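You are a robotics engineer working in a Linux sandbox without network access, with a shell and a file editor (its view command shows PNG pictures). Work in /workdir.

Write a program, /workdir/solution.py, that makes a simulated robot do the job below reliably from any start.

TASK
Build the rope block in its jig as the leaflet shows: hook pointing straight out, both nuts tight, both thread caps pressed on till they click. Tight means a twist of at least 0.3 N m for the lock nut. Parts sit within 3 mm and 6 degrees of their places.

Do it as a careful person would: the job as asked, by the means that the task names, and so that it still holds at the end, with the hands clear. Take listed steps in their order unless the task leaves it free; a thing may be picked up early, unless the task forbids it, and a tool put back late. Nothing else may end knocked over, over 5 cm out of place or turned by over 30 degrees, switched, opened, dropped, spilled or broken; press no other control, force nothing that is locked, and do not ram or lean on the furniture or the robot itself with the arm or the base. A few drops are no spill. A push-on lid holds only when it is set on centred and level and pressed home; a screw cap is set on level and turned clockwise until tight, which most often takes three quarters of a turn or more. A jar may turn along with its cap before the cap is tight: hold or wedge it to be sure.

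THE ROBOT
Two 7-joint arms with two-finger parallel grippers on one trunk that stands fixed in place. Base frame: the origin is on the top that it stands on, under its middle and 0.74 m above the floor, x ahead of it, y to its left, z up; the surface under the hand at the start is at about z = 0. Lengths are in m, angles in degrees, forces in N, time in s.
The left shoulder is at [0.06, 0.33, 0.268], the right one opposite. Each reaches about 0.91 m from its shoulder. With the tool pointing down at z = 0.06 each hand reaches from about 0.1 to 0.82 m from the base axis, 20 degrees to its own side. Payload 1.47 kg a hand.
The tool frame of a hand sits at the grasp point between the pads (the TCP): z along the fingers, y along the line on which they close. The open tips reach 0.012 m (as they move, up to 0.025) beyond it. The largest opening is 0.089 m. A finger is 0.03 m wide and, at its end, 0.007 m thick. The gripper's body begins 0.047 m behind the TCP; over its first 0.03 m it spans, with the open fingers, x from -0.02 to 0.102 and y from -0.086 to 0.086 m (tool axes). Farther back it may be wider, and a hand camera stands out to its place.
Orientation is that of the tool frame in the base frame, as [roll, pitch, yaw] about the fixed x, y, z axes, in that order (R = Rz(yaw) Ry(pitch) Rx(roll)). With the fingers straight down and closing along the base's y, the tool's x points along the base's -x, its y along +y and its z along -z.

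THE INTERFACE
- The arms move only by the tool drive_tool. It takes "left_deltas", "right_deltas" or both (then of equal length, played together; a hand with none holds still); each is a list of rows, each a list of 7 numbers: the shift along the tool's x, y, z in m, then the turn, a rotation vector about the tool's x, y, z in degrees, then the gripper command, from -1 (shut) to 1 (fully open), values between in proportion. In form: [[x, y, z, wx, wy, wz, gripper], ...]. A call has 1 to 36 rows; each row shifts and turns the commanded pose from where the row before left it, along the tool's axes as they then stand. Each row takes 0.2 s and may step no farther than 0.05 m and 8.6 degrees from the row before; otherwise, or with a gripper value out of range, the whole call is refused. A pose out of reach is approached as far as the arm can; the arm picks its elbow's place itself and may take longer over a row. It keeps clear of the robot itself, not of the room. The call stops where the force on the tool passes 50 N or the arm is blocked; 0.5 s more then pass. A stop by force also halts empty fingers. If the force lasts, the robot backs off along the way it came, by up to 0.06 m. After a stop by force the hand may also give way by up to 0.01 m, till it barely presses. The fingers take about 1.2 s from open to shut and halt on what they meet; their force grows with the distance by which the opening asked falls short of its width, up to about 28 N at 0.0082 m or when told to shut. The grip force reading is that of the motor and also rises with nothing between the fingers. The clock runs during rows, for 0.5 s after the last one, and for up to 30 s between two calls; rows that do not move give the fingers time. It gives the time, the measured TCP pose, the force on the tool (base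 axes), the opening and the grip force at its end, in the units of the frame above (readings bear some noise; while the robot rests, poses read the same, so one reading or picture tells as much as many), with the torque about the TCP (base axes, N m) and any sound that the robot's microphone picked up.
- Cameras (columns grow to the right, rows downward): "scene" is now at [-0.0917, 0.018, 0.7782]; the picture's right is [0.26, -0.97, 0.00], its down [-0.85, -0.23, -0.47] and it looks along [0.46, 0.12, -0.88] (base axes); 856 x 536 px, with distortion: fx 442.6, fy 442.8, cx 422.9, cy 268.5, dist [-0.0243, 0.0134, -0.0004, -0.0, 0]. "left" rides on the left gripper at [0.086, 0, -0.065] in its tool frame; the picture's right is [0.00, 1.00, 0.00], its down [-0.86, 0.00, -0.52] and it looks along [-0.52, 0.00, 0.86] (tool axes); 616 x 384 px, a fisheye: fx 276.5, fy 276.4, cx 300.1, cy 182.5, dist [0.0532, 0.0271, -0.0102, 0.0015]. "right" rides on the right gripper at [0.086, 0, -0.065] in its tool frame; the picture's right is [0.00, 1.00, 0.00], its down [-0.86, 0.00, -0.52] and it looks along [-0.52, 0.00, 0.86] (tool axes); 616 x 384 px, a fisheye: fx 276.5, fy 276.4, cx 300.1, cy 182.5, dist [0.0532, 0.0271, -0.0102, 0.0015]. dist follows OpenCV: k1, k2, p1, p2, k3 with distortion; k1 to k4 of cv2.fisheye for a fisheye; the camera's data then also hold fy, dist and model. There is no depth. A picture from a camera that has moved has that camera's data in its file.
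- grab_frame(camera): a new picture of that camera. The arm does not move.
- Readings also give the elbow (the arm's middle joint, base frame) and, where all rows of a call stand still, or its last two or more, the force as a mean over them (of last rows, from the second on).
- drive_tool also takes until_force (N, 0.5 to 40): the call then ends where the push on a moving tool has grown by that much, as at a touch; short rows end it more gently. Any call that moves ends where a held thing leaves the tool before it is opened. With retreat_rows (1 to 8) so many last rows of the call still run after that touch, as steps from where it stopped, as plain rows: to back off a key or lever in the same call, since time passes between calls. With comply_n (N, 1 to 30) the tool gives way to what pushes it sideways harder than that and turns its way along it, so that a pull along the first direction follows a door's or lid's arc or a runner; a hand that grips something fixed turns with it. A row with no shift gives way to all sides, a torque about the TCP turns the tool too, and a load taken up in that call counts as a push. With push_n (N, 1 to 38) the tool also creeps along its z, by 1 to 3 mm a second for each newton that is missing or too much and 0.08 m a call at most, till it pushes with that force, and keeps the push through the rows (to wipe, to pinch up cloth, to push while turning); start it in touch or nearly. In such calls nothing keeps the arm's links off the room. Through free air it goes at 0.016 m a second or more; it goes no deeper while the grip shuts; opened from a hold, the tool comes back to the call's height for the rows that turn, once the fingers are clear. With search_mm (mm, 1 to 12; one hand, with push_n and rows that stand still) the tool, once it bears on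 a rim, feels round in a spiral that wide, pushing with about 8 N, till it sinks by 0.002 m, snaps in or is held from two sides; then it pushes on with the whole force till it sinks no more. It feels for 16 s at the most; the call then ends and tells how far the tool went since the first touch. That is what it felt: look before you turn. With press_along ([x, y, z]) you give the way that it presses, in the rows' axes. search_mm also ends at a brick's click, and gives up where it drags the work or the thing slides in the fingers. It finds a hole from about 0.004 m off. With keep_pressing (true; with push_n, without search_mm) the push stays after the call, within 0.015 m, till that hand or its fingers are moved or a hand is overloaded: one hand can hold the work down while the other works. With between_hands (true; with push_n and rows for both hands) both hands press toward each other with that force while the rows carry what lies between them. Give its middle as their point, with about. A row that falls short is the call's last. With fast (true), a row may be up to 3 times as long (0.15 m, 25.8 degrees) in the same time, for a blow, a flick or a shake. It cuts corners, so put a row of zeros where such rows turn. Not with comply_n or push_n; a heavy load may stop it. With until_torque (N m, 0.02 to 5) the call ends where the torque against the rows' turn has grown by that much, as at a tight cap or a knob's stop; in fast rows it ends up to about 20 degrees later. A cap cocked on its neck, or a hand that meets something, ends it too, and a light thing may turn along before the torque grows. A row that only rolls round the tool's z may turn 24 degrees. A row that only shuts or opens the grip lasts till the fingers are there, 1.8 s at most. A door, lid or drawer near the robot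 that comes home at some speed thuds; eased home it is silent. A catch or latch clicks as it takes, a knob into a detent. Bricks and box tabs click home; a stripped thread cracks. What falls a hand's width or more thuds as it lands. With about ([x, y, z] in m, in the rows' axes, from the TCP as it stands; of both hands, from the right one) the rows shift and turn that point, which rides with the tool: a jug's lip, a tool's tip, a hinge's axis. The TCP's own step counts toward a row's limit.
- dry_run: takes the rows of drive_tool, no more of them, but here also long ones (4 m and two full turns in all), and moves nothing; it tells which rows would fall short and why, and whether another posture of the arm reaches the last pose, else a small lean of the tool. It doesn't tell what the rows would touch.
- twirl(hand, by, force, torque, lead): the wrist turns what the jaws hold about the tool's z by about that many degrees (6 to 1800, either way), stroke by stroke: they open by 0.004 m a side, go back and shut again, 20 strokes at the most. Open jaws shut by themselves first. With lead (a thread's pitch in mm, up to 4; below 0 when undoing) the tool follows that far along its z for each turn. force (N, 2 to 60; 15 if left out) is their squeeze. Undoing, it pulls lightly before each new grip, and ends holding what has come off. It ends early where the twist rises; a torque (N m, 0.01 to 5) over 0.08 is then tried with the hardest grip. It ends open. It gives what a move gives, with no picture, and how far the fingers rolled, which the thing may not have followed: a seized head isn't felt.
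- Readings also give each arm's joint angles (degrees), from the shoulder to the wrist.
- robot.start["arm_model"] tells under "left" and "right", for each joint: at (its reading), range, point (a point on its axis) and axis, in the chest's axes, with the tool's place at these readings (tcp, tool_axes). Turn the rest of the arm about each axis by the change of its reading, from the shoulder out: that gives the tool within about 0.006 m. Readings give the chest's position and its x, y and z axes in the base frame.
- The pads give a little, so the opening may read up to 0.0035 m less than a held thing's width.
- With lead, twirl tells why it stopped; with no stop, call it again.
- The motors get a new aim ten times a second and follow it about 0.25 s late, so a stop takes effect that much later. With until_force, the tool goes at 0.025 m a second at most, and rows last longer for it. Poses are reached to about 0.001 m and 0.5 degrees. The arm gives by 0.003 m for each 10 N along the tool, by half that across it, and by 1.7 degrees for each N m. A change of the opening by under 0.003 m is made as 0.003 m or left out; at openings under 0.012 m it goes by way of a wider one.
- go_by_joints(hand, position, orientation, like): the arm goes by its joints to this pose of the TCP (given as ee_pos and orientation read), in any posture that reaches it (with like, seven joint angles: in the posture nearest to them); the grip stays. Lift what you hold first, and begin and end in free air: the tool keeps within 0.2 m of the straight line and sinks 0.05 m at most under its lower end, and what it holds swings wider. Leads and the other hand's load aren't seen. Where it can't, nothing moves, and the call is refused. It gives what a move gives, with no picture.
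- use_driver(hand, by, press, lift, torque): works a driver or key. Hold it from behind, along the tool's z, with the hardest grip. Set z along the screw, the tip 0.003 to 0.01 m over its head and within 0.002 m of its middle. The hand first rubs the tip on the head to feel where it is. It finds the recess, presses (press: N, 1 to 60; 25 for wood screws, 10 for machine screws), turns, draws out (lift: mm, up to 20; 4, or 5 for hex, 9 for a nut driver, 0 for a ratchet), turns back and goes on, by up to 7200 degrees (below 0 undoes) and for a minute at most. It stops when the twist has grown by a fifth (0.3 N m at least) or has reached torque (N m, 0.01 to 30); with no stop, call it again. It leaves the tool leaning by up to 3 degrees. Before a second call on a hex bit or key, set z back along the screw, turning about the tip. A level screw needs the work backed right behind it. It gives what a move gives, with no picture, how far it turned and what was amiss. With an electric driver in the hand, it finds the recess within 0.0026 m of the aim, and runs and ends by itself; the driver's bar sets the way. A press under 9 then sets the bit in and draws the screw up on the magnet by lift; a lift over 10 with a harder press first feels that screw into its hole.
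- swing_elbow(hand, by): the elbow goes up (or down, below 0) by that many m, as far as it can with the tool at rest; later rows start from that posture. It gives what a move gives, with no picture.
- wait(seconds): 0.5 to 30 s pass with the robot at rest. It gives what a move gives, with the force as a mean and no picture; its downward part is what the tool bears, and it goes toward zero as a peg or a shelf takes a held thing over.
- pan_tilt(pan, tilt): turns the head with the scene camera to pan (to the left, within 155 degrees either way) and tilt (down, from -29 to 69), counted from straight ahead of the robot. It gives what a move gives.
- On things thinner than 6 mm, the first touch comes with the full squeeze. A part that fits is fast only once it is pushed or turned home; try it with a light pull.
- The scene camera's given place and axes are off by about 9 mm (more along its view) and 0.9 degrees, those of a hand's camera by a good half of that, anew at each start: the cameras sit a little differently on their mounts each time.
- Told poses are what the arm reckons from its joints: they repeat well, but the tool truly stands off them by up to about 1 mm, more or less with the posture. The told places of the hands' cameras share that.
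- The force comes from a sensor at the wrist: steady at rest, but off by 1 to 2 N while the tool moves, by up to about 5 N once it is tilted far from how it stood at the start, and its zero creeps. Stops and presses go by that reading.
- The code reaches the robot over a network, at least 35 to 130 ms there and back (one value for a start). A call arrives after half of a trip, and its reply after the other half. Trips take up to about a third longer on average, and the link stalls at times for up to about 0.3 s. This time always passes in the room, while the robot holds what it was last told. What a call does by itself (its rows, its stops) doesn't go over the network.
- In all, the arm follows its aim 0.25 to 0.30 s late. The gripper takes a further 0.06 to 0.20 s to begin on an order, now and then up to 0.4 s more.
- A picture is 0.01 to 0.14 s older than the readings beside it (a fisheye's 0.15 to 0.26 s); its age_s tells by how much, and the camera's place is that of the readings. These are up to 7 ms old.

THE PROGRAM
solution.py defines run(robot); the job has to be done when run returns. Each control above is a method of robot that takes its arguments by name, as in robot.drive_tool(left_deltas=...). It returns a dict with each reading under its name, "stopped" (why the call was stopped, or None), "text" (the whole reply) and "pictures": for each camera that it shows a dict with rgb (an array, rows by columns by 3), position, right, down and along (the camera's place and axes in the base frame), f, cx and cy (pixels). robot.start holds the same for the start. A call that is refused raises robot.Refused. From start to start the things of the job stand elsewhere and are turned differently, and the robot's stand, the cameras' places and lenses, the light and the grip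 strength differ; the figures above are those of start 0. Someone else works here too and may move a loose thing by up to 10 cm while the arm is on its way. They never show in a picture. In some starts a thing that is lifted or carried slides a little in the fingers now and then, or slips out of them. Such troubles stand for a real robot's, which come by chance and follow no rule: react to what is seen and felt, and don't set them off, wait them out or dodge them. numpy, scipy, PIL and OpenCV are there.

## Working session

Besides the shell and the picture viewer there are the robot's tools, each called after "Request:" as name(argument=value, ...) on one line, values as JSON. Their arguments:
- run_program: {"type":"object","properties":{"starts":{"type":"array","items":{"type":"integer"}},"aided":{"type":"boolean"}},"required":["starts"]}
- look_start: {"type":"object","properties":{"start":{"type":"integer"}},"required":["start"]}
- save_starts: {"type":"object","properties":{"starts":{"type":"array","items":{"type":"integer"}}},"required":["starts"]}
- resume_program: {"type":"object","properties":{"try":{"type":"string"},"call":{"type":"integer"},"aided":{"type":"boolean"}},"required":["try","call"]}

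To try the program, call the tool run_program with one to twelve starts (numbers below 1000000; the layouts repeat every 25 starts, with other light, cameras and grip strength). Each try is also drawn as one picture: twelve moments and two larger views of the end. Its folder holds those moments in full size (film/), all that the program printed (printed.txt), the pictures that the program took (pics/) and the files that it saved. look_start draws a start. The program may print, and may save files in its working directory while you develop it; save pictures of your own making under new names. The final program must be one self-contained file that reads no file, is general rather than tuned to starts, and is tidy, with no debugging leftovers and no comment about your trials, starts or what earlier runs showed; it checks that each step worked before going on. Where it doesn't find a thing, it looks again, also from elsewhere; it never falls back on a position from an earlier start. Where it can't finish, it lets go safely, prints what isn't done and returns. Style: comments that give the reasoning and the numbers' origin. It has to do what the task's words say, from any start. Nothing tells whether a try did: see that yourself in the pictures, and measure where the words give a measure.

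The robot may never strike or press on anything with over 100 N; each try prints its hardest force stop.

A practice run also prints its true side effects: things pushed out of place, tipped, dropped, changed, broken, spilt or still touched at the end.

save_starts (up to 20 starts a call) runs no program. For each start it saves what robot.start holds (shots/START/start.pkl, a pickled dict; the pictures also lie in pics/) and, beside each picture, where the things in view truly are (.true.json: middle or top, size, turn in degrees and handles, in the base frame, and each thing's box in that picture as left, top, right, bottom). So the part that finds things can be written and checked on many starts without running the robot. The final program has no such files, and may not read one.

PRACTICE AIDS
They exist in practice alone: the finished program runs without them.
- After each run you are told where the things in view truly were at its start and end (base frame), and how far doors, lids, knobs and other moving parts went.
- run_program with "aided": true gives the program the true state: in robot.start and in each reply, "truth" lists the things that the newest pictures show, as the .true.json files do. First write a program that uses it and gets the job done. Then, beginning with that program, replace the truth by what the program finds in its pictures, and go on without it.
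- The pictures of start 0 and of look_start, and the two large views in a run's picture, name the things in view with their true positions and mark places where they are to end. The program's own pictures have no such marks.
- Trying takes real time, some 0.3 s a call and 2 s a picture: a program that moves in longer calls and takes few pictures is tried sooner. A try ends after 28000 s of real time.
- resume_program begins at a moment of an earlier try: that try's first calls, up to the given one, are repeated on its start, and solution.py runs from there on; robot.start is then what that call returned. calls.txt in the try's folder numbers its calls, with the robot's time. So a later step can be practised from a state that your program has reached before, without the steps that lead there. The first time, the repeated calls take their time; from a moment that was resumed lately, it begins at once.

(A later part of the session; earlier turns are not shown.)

View /tmp/m_a.png

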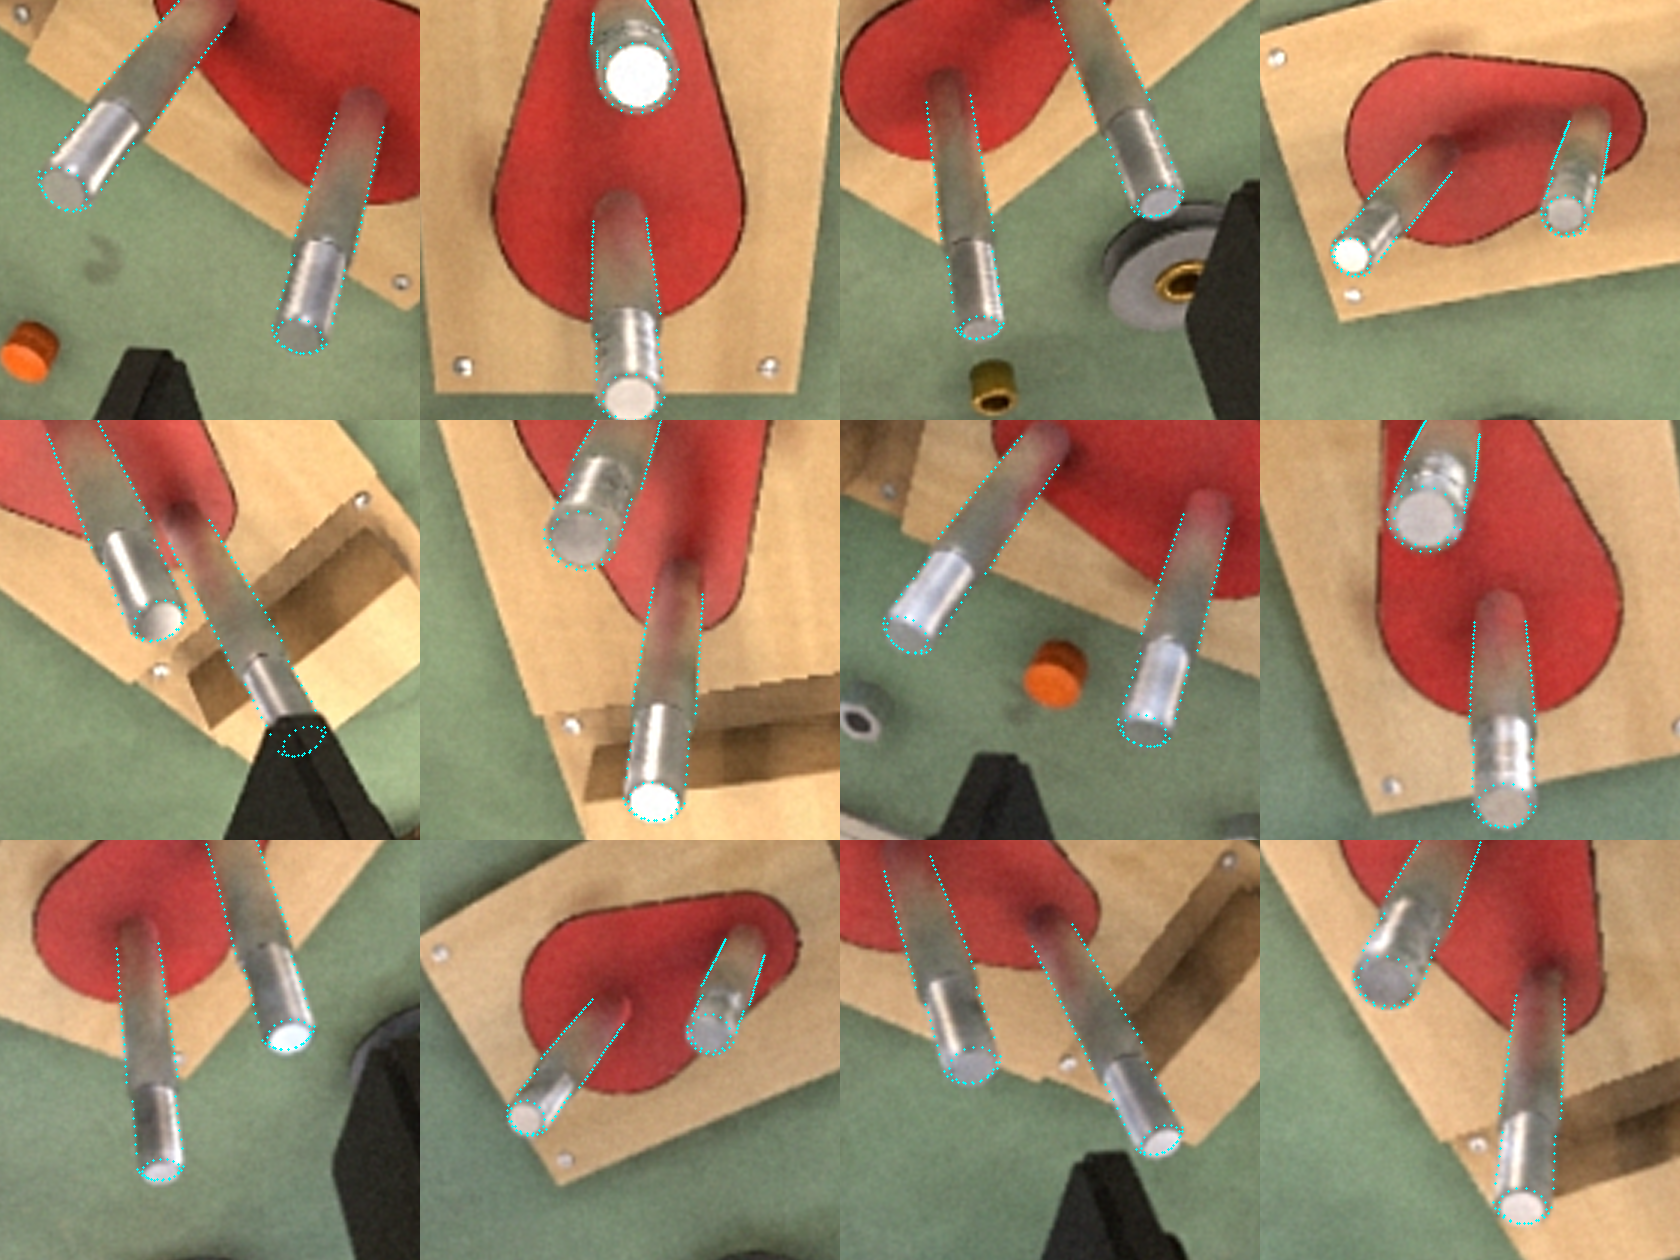

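```bash
cd /workdir; ls; ls src dev; wc -l src/*.py dev/*.py; cat src/a_head.py src/b_view.py
```

```text
dev
pics
runs
shots
solution.py
src
start0
dev:
__pycache__
cal0.py
cam0.py
data.py
lay.py
lib0.py
lib1.py
mk.py
mont.py
prog.py
rec.py
stack1.py
t1.py
t2.py
t3.py
view.py

src:
a_head.py
b_view.py
c_hand.py
d_parts.py
   67 src/a_head.py
  148 src/b_view.py
  108 src/c_hand.py
   47 src/d_parts.py
   61 dev/cal0.py
   16 dev/cam0.py
   29 dev/data.py
   31 dev/lay.py
   33 dev/lib0.py
   68 dev/lib1.py
    4 dev/mk.py
   11 dev/mont.py
  370 dev/prog.py
   12 dev/rec.py
   54 dev/stack1.py
   20 dev/t1.py
   28 dev/t2.py
   42 dev/t3.py
   17 dev/view.py
 1166 total
import math

import cv2
import numpy as np
from scipy.ndimage import map_coordinates
from scipy.optimize import least_squares
from scipy.spatial.transform import Rotation


class Trouble(Exception):
    """A step did not work out; the message says what was seen or felt."""


# --------------------------------------------------------------------------
# Frames. A pose is a pair (place, axes) of a 3-vector and a 3 x 3 matrix.
# --------------------------------------------------------------------------

UP = np.array([0.0, 0.0, 1.0])


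def wrap(angle, period=360.0):
    return (angle + period / 2) % period - period / 2


def heading(angle):
    return np.array([math.cos(math.radians(angle)), math.sin(math.radians(angle))])


def bearing(vector):
    return math.degrees(math.atan2(vector[1], vector[0]))


def turn(axis, angle):
    return Rotation.from_euler(axis, angle, degrees=True).as_matrix()


def flat_pose(xy, z, yaw=0.0):
    return np.array([xy[0], xy[1], z], float), turn("z", yaw)


def compose(a, b):
    return a[0] + a[1] @ b[0], a[1] @ b[1]


def invert(pose):
    return -pose[1].T @ pose[0], pose[1].T


def apply(pose, points):
    return np.asarray(points, float) @ pose[1].T + pose[0]


def raised(pose, height):
    return pose[0] + height * UP, pose[1]


def tool_axes(yaw, lean=0.0):
    """Fingers down, the hand camera looking toward `yaw`.

    A positive lean swings the fingers that way too, which lowers the camera's side.
    """
    return turn("z", yaw) @ turn("y", -lean) @ np.diag([-1.0, 1.0, -1.0])


def yaw_and_lean(axes):
    yaw = bearing(axes[:, 1]) - 90.0
    return yaw, math.degrees(math.atan2(axes[:2, 2] @ heading(yaw), -axes[2, 2]))


# --------------------------------------------------------------------------
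# Pictures
# --------------------------------------------------------------------------

def finger_boxes(opening):
    """Both fingers as boxes in the tool's frame (low corner, high corner).

    Seen by the hand's own camera, a finger is 8 mm thick for its last 17 mm and 12 mm
    up to 42 mm; above that its links flare out to the body.
    """
    tip, inner = tip_reach(opening), opening / 2
    boxes = []
    for low, high, thickness in ((0, 0.017, 0.008), (0.017, 0.042, 0.012),
                                 (0.042, 0.054, 0.024), (0.054, 0.072, 0.042)):
        outer = min(inner + thickness, 0.086)
        boxes.append(((-0.0155, inner, tip - high), (0.0155, outer, tip - low)))
        boxes.append(((-0.0155, -outer, tip - high), (0.0155, -inner, tip - low)))
    return boxes


def box_points(low, high, spacing):
    """Points on the surface of a box, about `spacing` apart."""
    axes = [np.linspace(a, b, max(2, math.ceil((b - a) / spacing) + 1)) for a, b in zip(low, high)]
    grid = np.stack(np.meshgrid(*axes), -1).reshape(-1, 3)
    return grid[(np.isclose(grid, low) | np.isclose(grid, high)).any(1)]


def sample(image, pixels):
    """The image's values at pixels given as (..., 2); beyond the border, the border's."""
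    at = pixels.reshape(len(pixels), -1, 2).astype(np.float32)
    values = cv2.remap(image, at, None, cv2.INTER_LINEAR, borderMode=cv2.BORDER_REPLICATE)
    return values.reshape(pixels.shape[:-1] + image.shape[2:])


class View:
    """One fisheye picture of a hand camera with the tool's pose at that moment."""

    def __init__(self, hand, picture):
        self.hand, self.tool, self.opening = hand, hand.pose(), hand.reading("grip_width")
        self.focal = np.array([picture["f"], picture["fy"]], float)
        self.middle = np.array([picture["cx"], picture["cy"]], float)
        self.distortion = np.array(picture["dist"], float)
        self.rgb = cv2.GaussianBlur(picture["rgb"].astype(np.float32), (0, 0), 0.7)
        self.tone = self.against_table()

    def camera(self, mount=None):
        return compose(self.tool, mount or self.hand.mount)

    def project(self, points, mount=None):
        """Pixels (column, row) of points in the base frame; the model is that of cv2.fisheye."""
        q = apply(invert(self.camera(mount)), points)
        radius = np.maximum(np.hypot(q[..., 0], q[..., 1]), 1e-9)
        angle = np.minimum(np.arctan2(radius, q[..., 2]), 1.4)      # the lens ends before 80 degrees
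        bent = angle * np.polyval([*self.distortion[::-1], 1.0], angle ** 2)
        return q[..., :2] * (bent / radius)[..., None] * self.focal + self.middle

    def against_table(self):
        """The picture divided by the table's colour around each place.

        Exposure, colour cast and shading differ from camera to camera; this way the green
        table reads (1, 1, 1) everywhere and every part has a fixed colour.
        """
        rgb = self.rgb + 4.0                                       # keeps black pixels finite
        red, blue = np.log(rgb[..., 0] / rgb[..., 1]), np.log(rgb[..., 2] / rgb[..., 1])
        # Only the ground in front of the robot is sampled, since the wall is greenish too.
        ground = np.stack(np.meshgrid(np.arange(0, 0.75, 0.005), np.arange(-0.4, 0.45, 0.005), [0.0]), -1)
        column, row = np.round(self.project(ground.reshape(-1, 3))).astype(int).T
        seen = (row >= 0) & (row < rgb.shape[0]) & (column >= 0) & (column < rgb.shape[1])
        a, b = red[row[seen], column[seen]], blue[row[seen], column[seen]]
        green = (a + b < -0.18) & (a < 0.12) & (b > -0.6)
        if green.sum() > 150:
            self.hand.table_hue = np.median(a[green]), np.median(b[green])
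        a, b = self.hand.table_hue
        table = (np.hypot(red - a, blue - b) < 0.07) & (rgb[..., 1] > 45)
        small = [cv2.resize(image.astype(np.float32), None, fx=0.125, fy=0.125, interpolation=cv2.INTER_AREA)
                 for image in (table * rgb[..., 1], table)]
        overall = small[0].sum() / small[1].sum() if table.any() else 125.0
        light, weight = (cv2.GaussianBlur(image, (0, 0), 3) for image in small)
        level = cv2.resize((light + 0.01 * overall) / (weight + 0.01), rgb.shape[1::-1])
        return rgb / (level[..., None] * np.exp([a, 0.0, b]).astype(np.float32))

    def unhidden(self, solids=(), margin=3):
        """Mask of the pixels that neither the fingers nor the given convex point sets cover."""
        mask = np.zeros(self.rgb.shape[:2], np.uint8)
        fingers = [apply(self.tool, box_points(*box, 0.015)) for box in finger_boxes(self.opening)]
        for points in [*fingers, *solids]:
            cv2.fillConvexPoly(mask, cv2.convexHull(np.round(self.project(points)).astype(np.int32)), 1)
        mask = cv2.dilate(mask, np.ones((2 * margin + 1,) * 2, np.uint8))
        mask[:3], mask[-40:], mask[:, :25], mask[:, -25:] = 1, 1, 1, 1   # the rim, and the hand's body
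        return (1 - mask).astype(np.float32)

    def edges_near(self, pixels, normals, window):
        """Offset along each normal to the nearest strong colour edge, and that edge's strength."""
        steps = np.arange(-2.5 * window, 2.5 * window + 0.1, 0.25)
        along = normals[:, ::-1] * [1, -1]
        line = pixels[:, None] + normals[:, None] * steps[:, None]
        slope = sum(sample(self.rgb, line + (k * along + 0.5 * normals)[:, None])
                    - sample(self.rgb, line + (k * along - 0.5 * normals)[:, None]) for k in (-1, 0, 1))
        slope = np.linalg.norm(slope, axis=-1) / 3
        peak = np.zeros_like(slope, bool)
        peak[:, 1:-1] = (slope[:, 1:-1] >= slope[:, :-2]) & (slope[:, 1:-1] >= slope[:, 2:])
        merit = peak * np.sqrt(slope) * np.exp(-0.5 * (steps / window) ** 2)
        best = np.clip(merit.argmax(1), 2, len(steps) - 3)
        before, top, after = (slope[np.arange(len(best)), best + k] for k in (-2, 0, 2))
        fine = np.clip(0.25 * (after - before) / np.maximum(2 * top - before - after, 1e-6), -0.25, 0.25)
        return steps[best] + fine, top * peak.any(1)


def fit_edges(views, masks, outline, place, spread, windows=(4.0, 2.0, 1.2, 1.0)):
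    """Fits a shape's edges to pictures.

    The unknowns x start at 0 and are expected within `spread`. `place(x)` gives the shape's
    pose and the camera's mount (None for the known one); `outline(x, eye)` gives edge points
    and tangents in the shape's frame for a camera at `eye`. Returns x and the share of the
    edge points that found an edge within a pixel.
    """
    spread = np.array(spread, float)
    x = np.zeros(len(spread))
    for window in windows:
        marks = []
        pose, mount = place(x)
        for view, mask in zip(views, masks):
            eye = apply(invert(pose), view.camera(mount)[0])
            points, tangents = outline(x, eye)
            pixels = view.project(apply(pose, points), mount)
            along = view.project(apply(pose, points + 1e-4 * tangents), mount) - pixels
            normals = along[:, ::-1] * [1, -1] / (np.linalg.norm(along, axis=1)[:, None] + 1e-12)
            keep = sample(mask, pixels) > 0.5
            if keep.any():
                offset, strength = view.edges_near(pixels[keep], normals[keep], window)
                # Grain gives slopes up to about 3 grey levels a pixel; 12 is a clean edge.
                marks.append((view, eye, keep, pixels[keep] + offset[:, None] * normals[keep],
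                              normals[keep], np.clip((strength - 3) / 9, 0, 1)))
        if not marks:
            return x, 0.0
        weights = np.concatenate([mark[-1] for mark in marks])

        def misses(x):
            pose, mount = place(x)
            return np.concatenate([
                ((view.project(apply(pose, outline(x, eye)[0][keep]), mount) - found) * normals).sum(1)
                for view, eye, keep, found, normals, _ in marks])

        x = spread * least_squares(lambda u: np.r_[misses(u * spread) * weights, 0.5 * u], x / spread,
                                   loss="cauchy", f_scale=0.4 * window, max_nfev=15).x
    return x, float(np.mean((np.abs(misses(x)) < 1.0) & (weights > 0.15)))
```

```bash
cd /workdir; cat src/c_hand.py src/d_parts.py; cat dev/t3.py dev/data.py dev/mk.py dev/rec.py; cat solution.py
```

```text
# --------------------------------------------------------------------------
# One arm
# --------------------------------------------------------------------------

FULL_OPENING = 0.089
HIGH = 0.33          # tool height that clears the leaflet (0.265) with fingers and load


def tip_reach(opening):
    """How far the fingertips stand beyond the TCP; they swing on an arc (felt on the table)."""
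    return float(np.interp(opening, [0.0, 0.022, 0.033, 0.045, 0.056, 0.067, 0.089],
                           [0.0252, 0.0254, 0.025, 0.024, 0.022, 0.0198, 0.0124]))


class Hand:
    """Moves one arm, keeps track of its commanded pose and takes its pictures."""

    def __init__(self, robot, name):
        self.robot, self.name = robot, name
        self.side = 1 if name == "left" else -1
        self.reply = robot.start
        self.shoulder = (np.array(robot.start["chest position"])
                         + np.array(robot.start["arm_model"][name]["point"][0]))
        self.aim = self.pose()
        self.opening = self.reading("grip_width")
        picture = robot.start["pictures"][name]
        axes = np.column_stack([picture[key] for key in ("right", "down", "along")])
        told = np.array(picture["position"], float), Rotation.from_matrix(axes).as_matrix()
        self.mount = compose(invert(self.aim), told)      # the camera in the tool's frame
        self.table_hue = (-0.15, -0.22)                   # log of red and of blue over green

    def reading(self, key):
        return self.reply[f"{self.name}_{key}"]

    def pose(self):
        return (np.array(self.reading("ee_pos"), float),
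                Rotation.from_euler("xyz", self.reading("orientation"), degrees=True).as_matrix())

    def rows(self, poses):
        grip = float(np.clip(2 * self.opening / FULL_OPENING - 1, -1, 1))
        rows, before = [], self.aim
        for pose in poses:
            shift, axes = compose(invert(before), pose)
            rows.append([*map(float, shift),
                         *map(float, Rotation.from_matrix(axes).as_rotvec(degrees=True)), grip])
            before = pose
        return rows

    def line(self, goal, start=None, step=0.03):
        """Poses along a straight way, none farther apart than one row may go."""
        place, axes = start or self.aim
        twist = Rotation.from_matrix(axes.T @ goal[1]).as_rotvec(degrees=True)
        count = max(1, math.ceil(np.linalg.norm(goal[0] - place) / step),
                    math.ceil(np.linalg.norm(twist) / 8))
        return [(place + (goal[0] - place) * u,
                 axes @ Rotation.from_rotvec(twist * u, degrees=True).as_matrix())
                for u in np.arange(1, count + 1) / count]

    def polar(self, pose):
        """Radius and azimuth about the shoulder, height, wrist roll and lean of a tool pose.

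        The roll is 0 with the camera looking back at the shoulder; joint 7 follows it.
        """
        offset = pose[0][:2] - self.shoulder[:2]
        yaw, lean = yaw_and_lean(pose[1])
        return np.array([np.linalg.norm(offset), bearing(offset), pose[0][2],
                         wrap(yaw - bearing(offset) - 180), lean])

    def from_polar(self, radius, azimuth, z, roll, lean):
        xy = self.shoulder[:2] + radius * heading(azimuth)
        return np.array([*xy, z]), tool_axes(roll + azimuth + 180, lean)

    def arc(self, goal, start=None):
        """Poses along an arc round the shoulder, which never winds joint 7 past its ends."""
        a, b = self.polar(start or self.aim), self.polar(goal)
        d = b - a
        length = math.hypot(d[0], max(a[0], b[0]) * math.radians(d[1]), d[2])
        count = max(1, math.ceil(length / 0.035), math.ceil(math.hypot(d[1] + d[3], d[4]) / 8))
        return [self.from_polar(*(a + d * u)) for u in np.arange(1, count) / count] + [goal]

    def follow(self, poses, rest=0, **options):
        """Drives through the poses. Returns why the robot stopped early, or None."""
        poses = list(poses) + [poses[-1]] * rest
        for first in range(0, len(poses), 36):
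            part = poses[first:first + 36]
            self.reply = self.robot.drive_tool(**{f"{self.name}_deltas": self.rows(part)}, **options)
            self.aim = part[-1]
            if self.reply["stopped"]:
                self.aim = self.pose()        # a stop makes the present pose the commanded one
                return self.reply["stopped"]
        return None

    def grip(self, opening):
        """Opens or shuts the fingers where they are; returns the opening that they reach."""
        self.opening = opening
        self.follow([self.aim], rest=1)
        return self.reading("grip_width")

    def unfold(self, goal):
        """Goes to an upright pose by the joints, ending with the elbow straight above the arm."""
        _, azimuth, _, roll, _ = self.polar(goal)
        self.reply = self.robot.go_by_joints(
            hand=self.name, position=[float(v) for v in goal[0]],
            orientation=[float(v) for v in Rotation.from_matrix(goal[1]).as_euler("xyz", degrees=True)],
            like=[float(v) for v in (-self.side * azimuth, -25, 0, 135, 0, 70, self.side * roll)])
        self.aim = self.pose() if self.reply["stopped"] else goal


# --------------------------------------------------------------------------
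# The parts' shapes. Each has its origin on the underside, in the middle of its (main) hole;
# x runs toward a plate's small hole, the hook's bend or a flat of the nut.
# --------------------------------------------------------------------------

PIN_GAP = 0.046
BIG_END, SMALL_END = 0.029, 0.015       # radii of the plates' teardrop


def circle(radius, z, x=0.0, count=36):
    """Points and tangents of a level circle; the tangents run counter-clockwise."""
    angle = (np.arange(count) + 0.5) * 2 * np.pi / count
    out = np.column_stack([np.cos(angle), np.sin(angle), 0 * angle])
    return out * radius + [x, 0, z], np.cross(UP, out)


def polygon(corners, z, spacing):
    """Evenly spaced points and tangents along a closed level polygon."""
    closed = np.vstack([corners, corners[:1]])
    length = np.r_[0, np.cumsum(np.linalg.norm(np.diff(closed, axis=0), axis=1))]
    count = round(length[-1] / spacing)
    at = (np.arange(count) + 0.5) * length[-1] / count
    here, ahead = (np.column_stack([*(np.interp(s, length, c) for c in closed.T), 0 * at + z])
                   for s in (at, at + 1e-5))
    return here, (ahead - here) / np.linalg.norm(ahead - here, axis=1)[:, None]


def teardrop(grow=0.0):
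    """Corners of the plates' outline, counter-clockwise."""
    flank = math.degrees(math.acos((BIG_END - SMALL_END) / PIN_GAP))
    big = [(BIG_END + grow) * heading(a) for a in np.linspace(flank, 360 - flank, 60)]
    small = [(SMALL_END + grow) * heading(a) + [PIN_GAP, 0] for a in np.linspace(-flank, flank, 30)]
    return np.array(big + small)


def joined(*edges):
    return np.vstack([edge[0] for edge in edges]), np.vstack([edge[1] for edge in edges])


def silhouette(top_edge, height, eye):
    """The outer edge of an upright prism: its top rim where the wall faces away from the
    camera and its bottom rim where the wall is seen."""
    points, tangents = top_edge
    facing = (np.cross(tangents, UP) * (eye - points)).sum(1) > 0
    return points - np.outer(facing, height * UP), tangents
from data import *
from t2 import calviews
def pins(eye,low,r1=.006,r2=.005,r3=.004,zt=.096,zc=.095,gap=PIN_GAP):
    out=[]
    for x in (0,gap):
        d=eye[:2]-[PIN_GAP*(x>0),0]; dist=np.linalg.norm(d); a=bearing(d)
        if dist>.012:
            for r,r0,z0,z1 in ((r1,.006,low+.008,.072),(r2,.005,.076,.093)):
                z=np.arange(z0,z1,.0025)
                for s in (1,-1):
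                    e=heading(a+s*math.degrees(math.acos(r0/dist)))*r+[x,0]
                    out.append((np.column_stack([0*z+e[0],0*z+e[1],z]),np.outer(0*z+s,UP)))
        out.append(circle(r3,zt,x,16))
        p,t=circle(r2,zc,x,24); far=np.cross(t,UP)[:,:2]@d<0; out.append((p[far],t[far]))
    return joined(*out)
def calib(views,c,yaw,free=True):
    h=views[0].hand; m0=h.mount
    e=polygon(teardrop(.0007),.012,.002); n=np.cross(e[1],UP)
    def place(x): return flat_pose(c+x[6:8],0,yaw+x[8]),compose(m0,(x[:3],Rotation.from_rotvec(x[3:6],degrees=True).as_matrix()))
    masks=[v.unhidden(margin=12) for v in views]
    x,q=fit_edges(views,masks,lambda x,eye:(e[0]+n*x[9],e[1]),place,[.006]*3+[1]*3+[.01,.01,5,.0005],(12,6,3,1.5,1))
    pose,m0=place(x); c=pose[0][:2]; yaw+=x[8]; g=x[9]; x0=x
    masks=[v.unhidden(margin=12) for v in views]
    if free: ol=lambda x,eye:joined((e[0]+n*(g+x[9]),e[1]),pins(eye,.012,.006+x[10],.005+x[11],.004+x[12],.096+x[13],.095+x[14],PIN_GAP+x[15]))
    else: ol=lambda x,eye:joined((e[0]+n*(g+x[9]),e[1]),pins(eye,.012))
    x,q=fit_edges(views,masks,ol,place,[.003]*3+[.5]*3+[.002,.002,1,.0005]+[.001]*6*free,(2,1.5,1,1))
    return x0,x,q,place(x)
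if __name__=='__main__':
  ims=[]
  for run in ('100','102','109','120','121','107'):
    H,V,T=load('019_start'+run)
    for n in H:
        vs,c,yaw=calviews(V,n,T)
        x0,x,q,(pose,mount)=calib(vs,c,yaw)
        print(run,n[0],np.round(x0[:3]*1e3,1),np.round(x0[9]*1e3,2),'|',np.round(x[:3]*1e3,1),x[3:6].round(2),np.round(x[6:8]*1e3,2),x[8].round(2),np.round(x[9:]*1e3,2),round(q,2))
        if run in('100','107') and n=='left':
          for v in vs[1:7]:
            u,w=v.project(apply(pose,[.023,0,.08]),mount); s=3
            M=np.array([[s,0,210-s*u],[0,s,210-s*w]]); im=cv2.warpAffine(v.pic['rgb'],M,(420,420),flags=cv2.INTER_CUBIC)
            for p in v.project(apply(pose,pins(apply(invert(pose),v.camera(mount)[0]),.012)[0]),mount): cv2.circle(im,tuple(np.round(M@[*p,1]).astype(int)),1,(0,255,255),-1)
            ims.append(im)
  sheet(ims,4)
import pickle,glob,numpy as np
import prog
from prog import *
class Fake:
    def __init__(s,start): s.start=start
def load(run):
    "hands, [(call number, View)], truth at first sight"
    d=glob.glob(f'/workdir/runs/{run}*')[0] if '/' not in run else run
    calls=pickle.load(open(d+'/calls.pkl','rb')); rb=Fake(calls[0][2])
    H={n:Hand(rb,n) for n in('left','right')}; V=[]; T=[]
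    for i,(n,k,r) in enumerate(calls):
        if 'left_ee_pos' in r:
            for h in H.values(): h.reply=r
        for c,p in r.get('pictures',{}).items():
            if c in H:
                v=View(H[c],p); v.call=i; v.truth=r.get('truth',[]); v.pic=p; V.append(v)
        for t in r.get('truth',[]):
            if not any(o['name']==t['name'] and np.hypot(*np.subtract(o['centre'][:2],t['centre'][:2]))<.012 for o in T): T.append(t)
    return H,V,T
def ortho(v,im,x0,x1,y0,y1,z,res):
    g=np.mgrid[x1:x0:-res,y1:y0:-res]; uv=v.project(np.dstack([g[0],g[1],np.full_like(g[0],z)])).astype(np.float32)
    return cv2.remap(im,uv[...,0],uv[...,1],cv2.INTER_LINEAR)
def sheet(ims,cols,out='/tmp/m_a.png',scale=1):
    ims=[np.clip(i,0,255).astype(np.uint8) for i in ims]; ims=[np.dstack([i]*3) if i.ndim==2 else i for i in ims]
    if scale!=1: ims=[cv2.resize(i,None,fx=scale,fy=scale,interpolation=cv2.INTER_AREA if scale<1 else cv2.INTER_CUBIC) for i in ims]
    h=max(i.shape[0] for i in ims);w=max(i.shape[1] for i in ims)
    W=np.zeros((h*((len(ims)+cols-1)//cols),w*cols,3),np.uint8)
    for k,i in enumerate(ims): W[k//cols*h:k//cols*h+i.shape[0],k%cols*w:k%cols*w+i.shape[1]]=i
    cv2.imwrite(out,W[...,::-1])
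import glob,sys
src=''.join(open(f).read() for f in sorted(glob.glob('/workdir/src/[a-z]_*.py')))
open('/workdir/dev/prog.py','w').write(src)
if len(sys.argv)>1 and sys.argv[1]=='final': open('/workdir/solution.py','w').write(src)
import pickle, numpy as np
class Rec:
    "Development only: passes calls on to the robot and keeps them for offline study."
    def __init__(s,robot):
        s._r=robot; s.start=robot.start; s.Refused=robot.Refused; s.calls=[('start',{},robot.start)]
    def __getattr__(s,name):
        f=getattr(s._r,name)
        def g(**kw):
            r=f(**kw); s.calls.append((name,kw,r)); return r
        return g
    def save(s,name='calls.pkl'):
        pickle.dump(s.calls,open(name,'wb'))
import sys; sys.path.insert(0,'/workdir/dev')
from prog import *
from rec import Rec
def run(robot):
    robot=Rec(robot)
    try: go(robot)
    finally: robot.save()
def go(robot):
    hands=[Hand(robot,n) for n in ('left','right')]
    T=[]
    def pic(h):
        for t in robot.grab_frame(camera=h.name)['truth']:
            if not any(o['name']==t['name'] and np.hypot(*np.subtract(o['centre'][:2],t['centre'][:2]))<.012 for o in T): T.append(t)
    def at(h,x,y,z,yaw,lean=0): return np.array([x,y*h.side,z]),tool_axes(yaw*h.side,lean)
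    for h in hands:
        h.follow(h.line((np.r_[h.aim[0][:2],.36],h.aim[1])))
    for h in sorted(hands,key=lambda h:-h.side*h.aim[0][1]):
        h.unfold(at(h,.30,.36,.35,180))
    for h in hands:
        for v in ((.30,.36,HIGH,180),(.28,.13,HIGH,180),(.52,.13,HIGH,180),(.66,.16,HIGH,180,-25),(.52,.38,HIGH,180)):
            s=h.follow(h.arc(at(h,*v)),rest=2); pic(h)
            if s or np.linalg.norm(h.pose()[0]-h.aim[0])>.003: print('short',v,s)
        h.follow(h.arc(at(h,.30,.36,HIGH,180)))
    t=[t for t in T if 'pinned' in t['name']][0]
    c=np.array(t['centre'][:2])
    for h in hands:
        h.opening=.089
        az=bearing(c-h.shoulder[:2])
        h.follow(h.arc((np.r_[c,HIGH],tool_axes(az+180-130))))
        for roll,z,ahead,aside in ((-130,.19,0,0),(-90,.135,.0,.05),(-40,.135,.04,0),(0,.135,-.04,-.03),(40,.19,.03,.05),(90,.135,0,-.05),(130,.135,.03,.02)):
            yaw=az+180+roll
            s=h.follow(h.arc((np.r_[c+ahead*heading(yaw)+aside*heading(yaw+90),z],tool_axes(yaw))),rest=2); pic(h)
        h.follow(h.line((np.r_[h.aim[0][:2],HIGH],h.aim[1])))
        for t in T:
            q=np.array(t['centre'][:2]); r=np.linalg.norm(q-h.shoulder[:2])
            if q[1]*h.side<0 or any(k in t['name'] for k in ('leaf','spanner','pinned')) or not .22<r<.62 or np.hypot(*q)<.2: continue
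            yaw=bearing(q-c)+np.random.uniform(-50,50)
            if abs(wrap(yaw-bearing(q-h.shoulder[:2])-180))>140: yaw=bearing(q-h.shoulder[:2])+180+np.sign(wrap(yaw-bearing(q-h.shoulder[:2])-180))*110
            lf=[t for t in T if 'leaf' in t['name']]
            if lf:
                d=(np.array([q,q-.11*heading(yaw)])-lf[0]['centre'][:2])@turn('z',lf[0]['yaw'])[:2,:2]
                if (np.maximum(abs(d[:,0])-.21,abs(d[:,1])-.097)<.07).any(): continue
            h.opening=.06
            h.follow(h.arc((np.r_[q,.30],tool_axes(yaw))))
            h.follow(h.line((np.r_[q+.03*heading(yaw),.09 if np.linalg.norm(q-c)>.17 and q[1]>-.28 else .125],tool_axes(yaw)),step=.045),rest=2); pic(h)
            h.follow(h.line((np.r_[q,.30],tool_axes(yaw)),step=.045))
        h.follow(h.arc(at(h,.30,.36,HIGH,180)))
```

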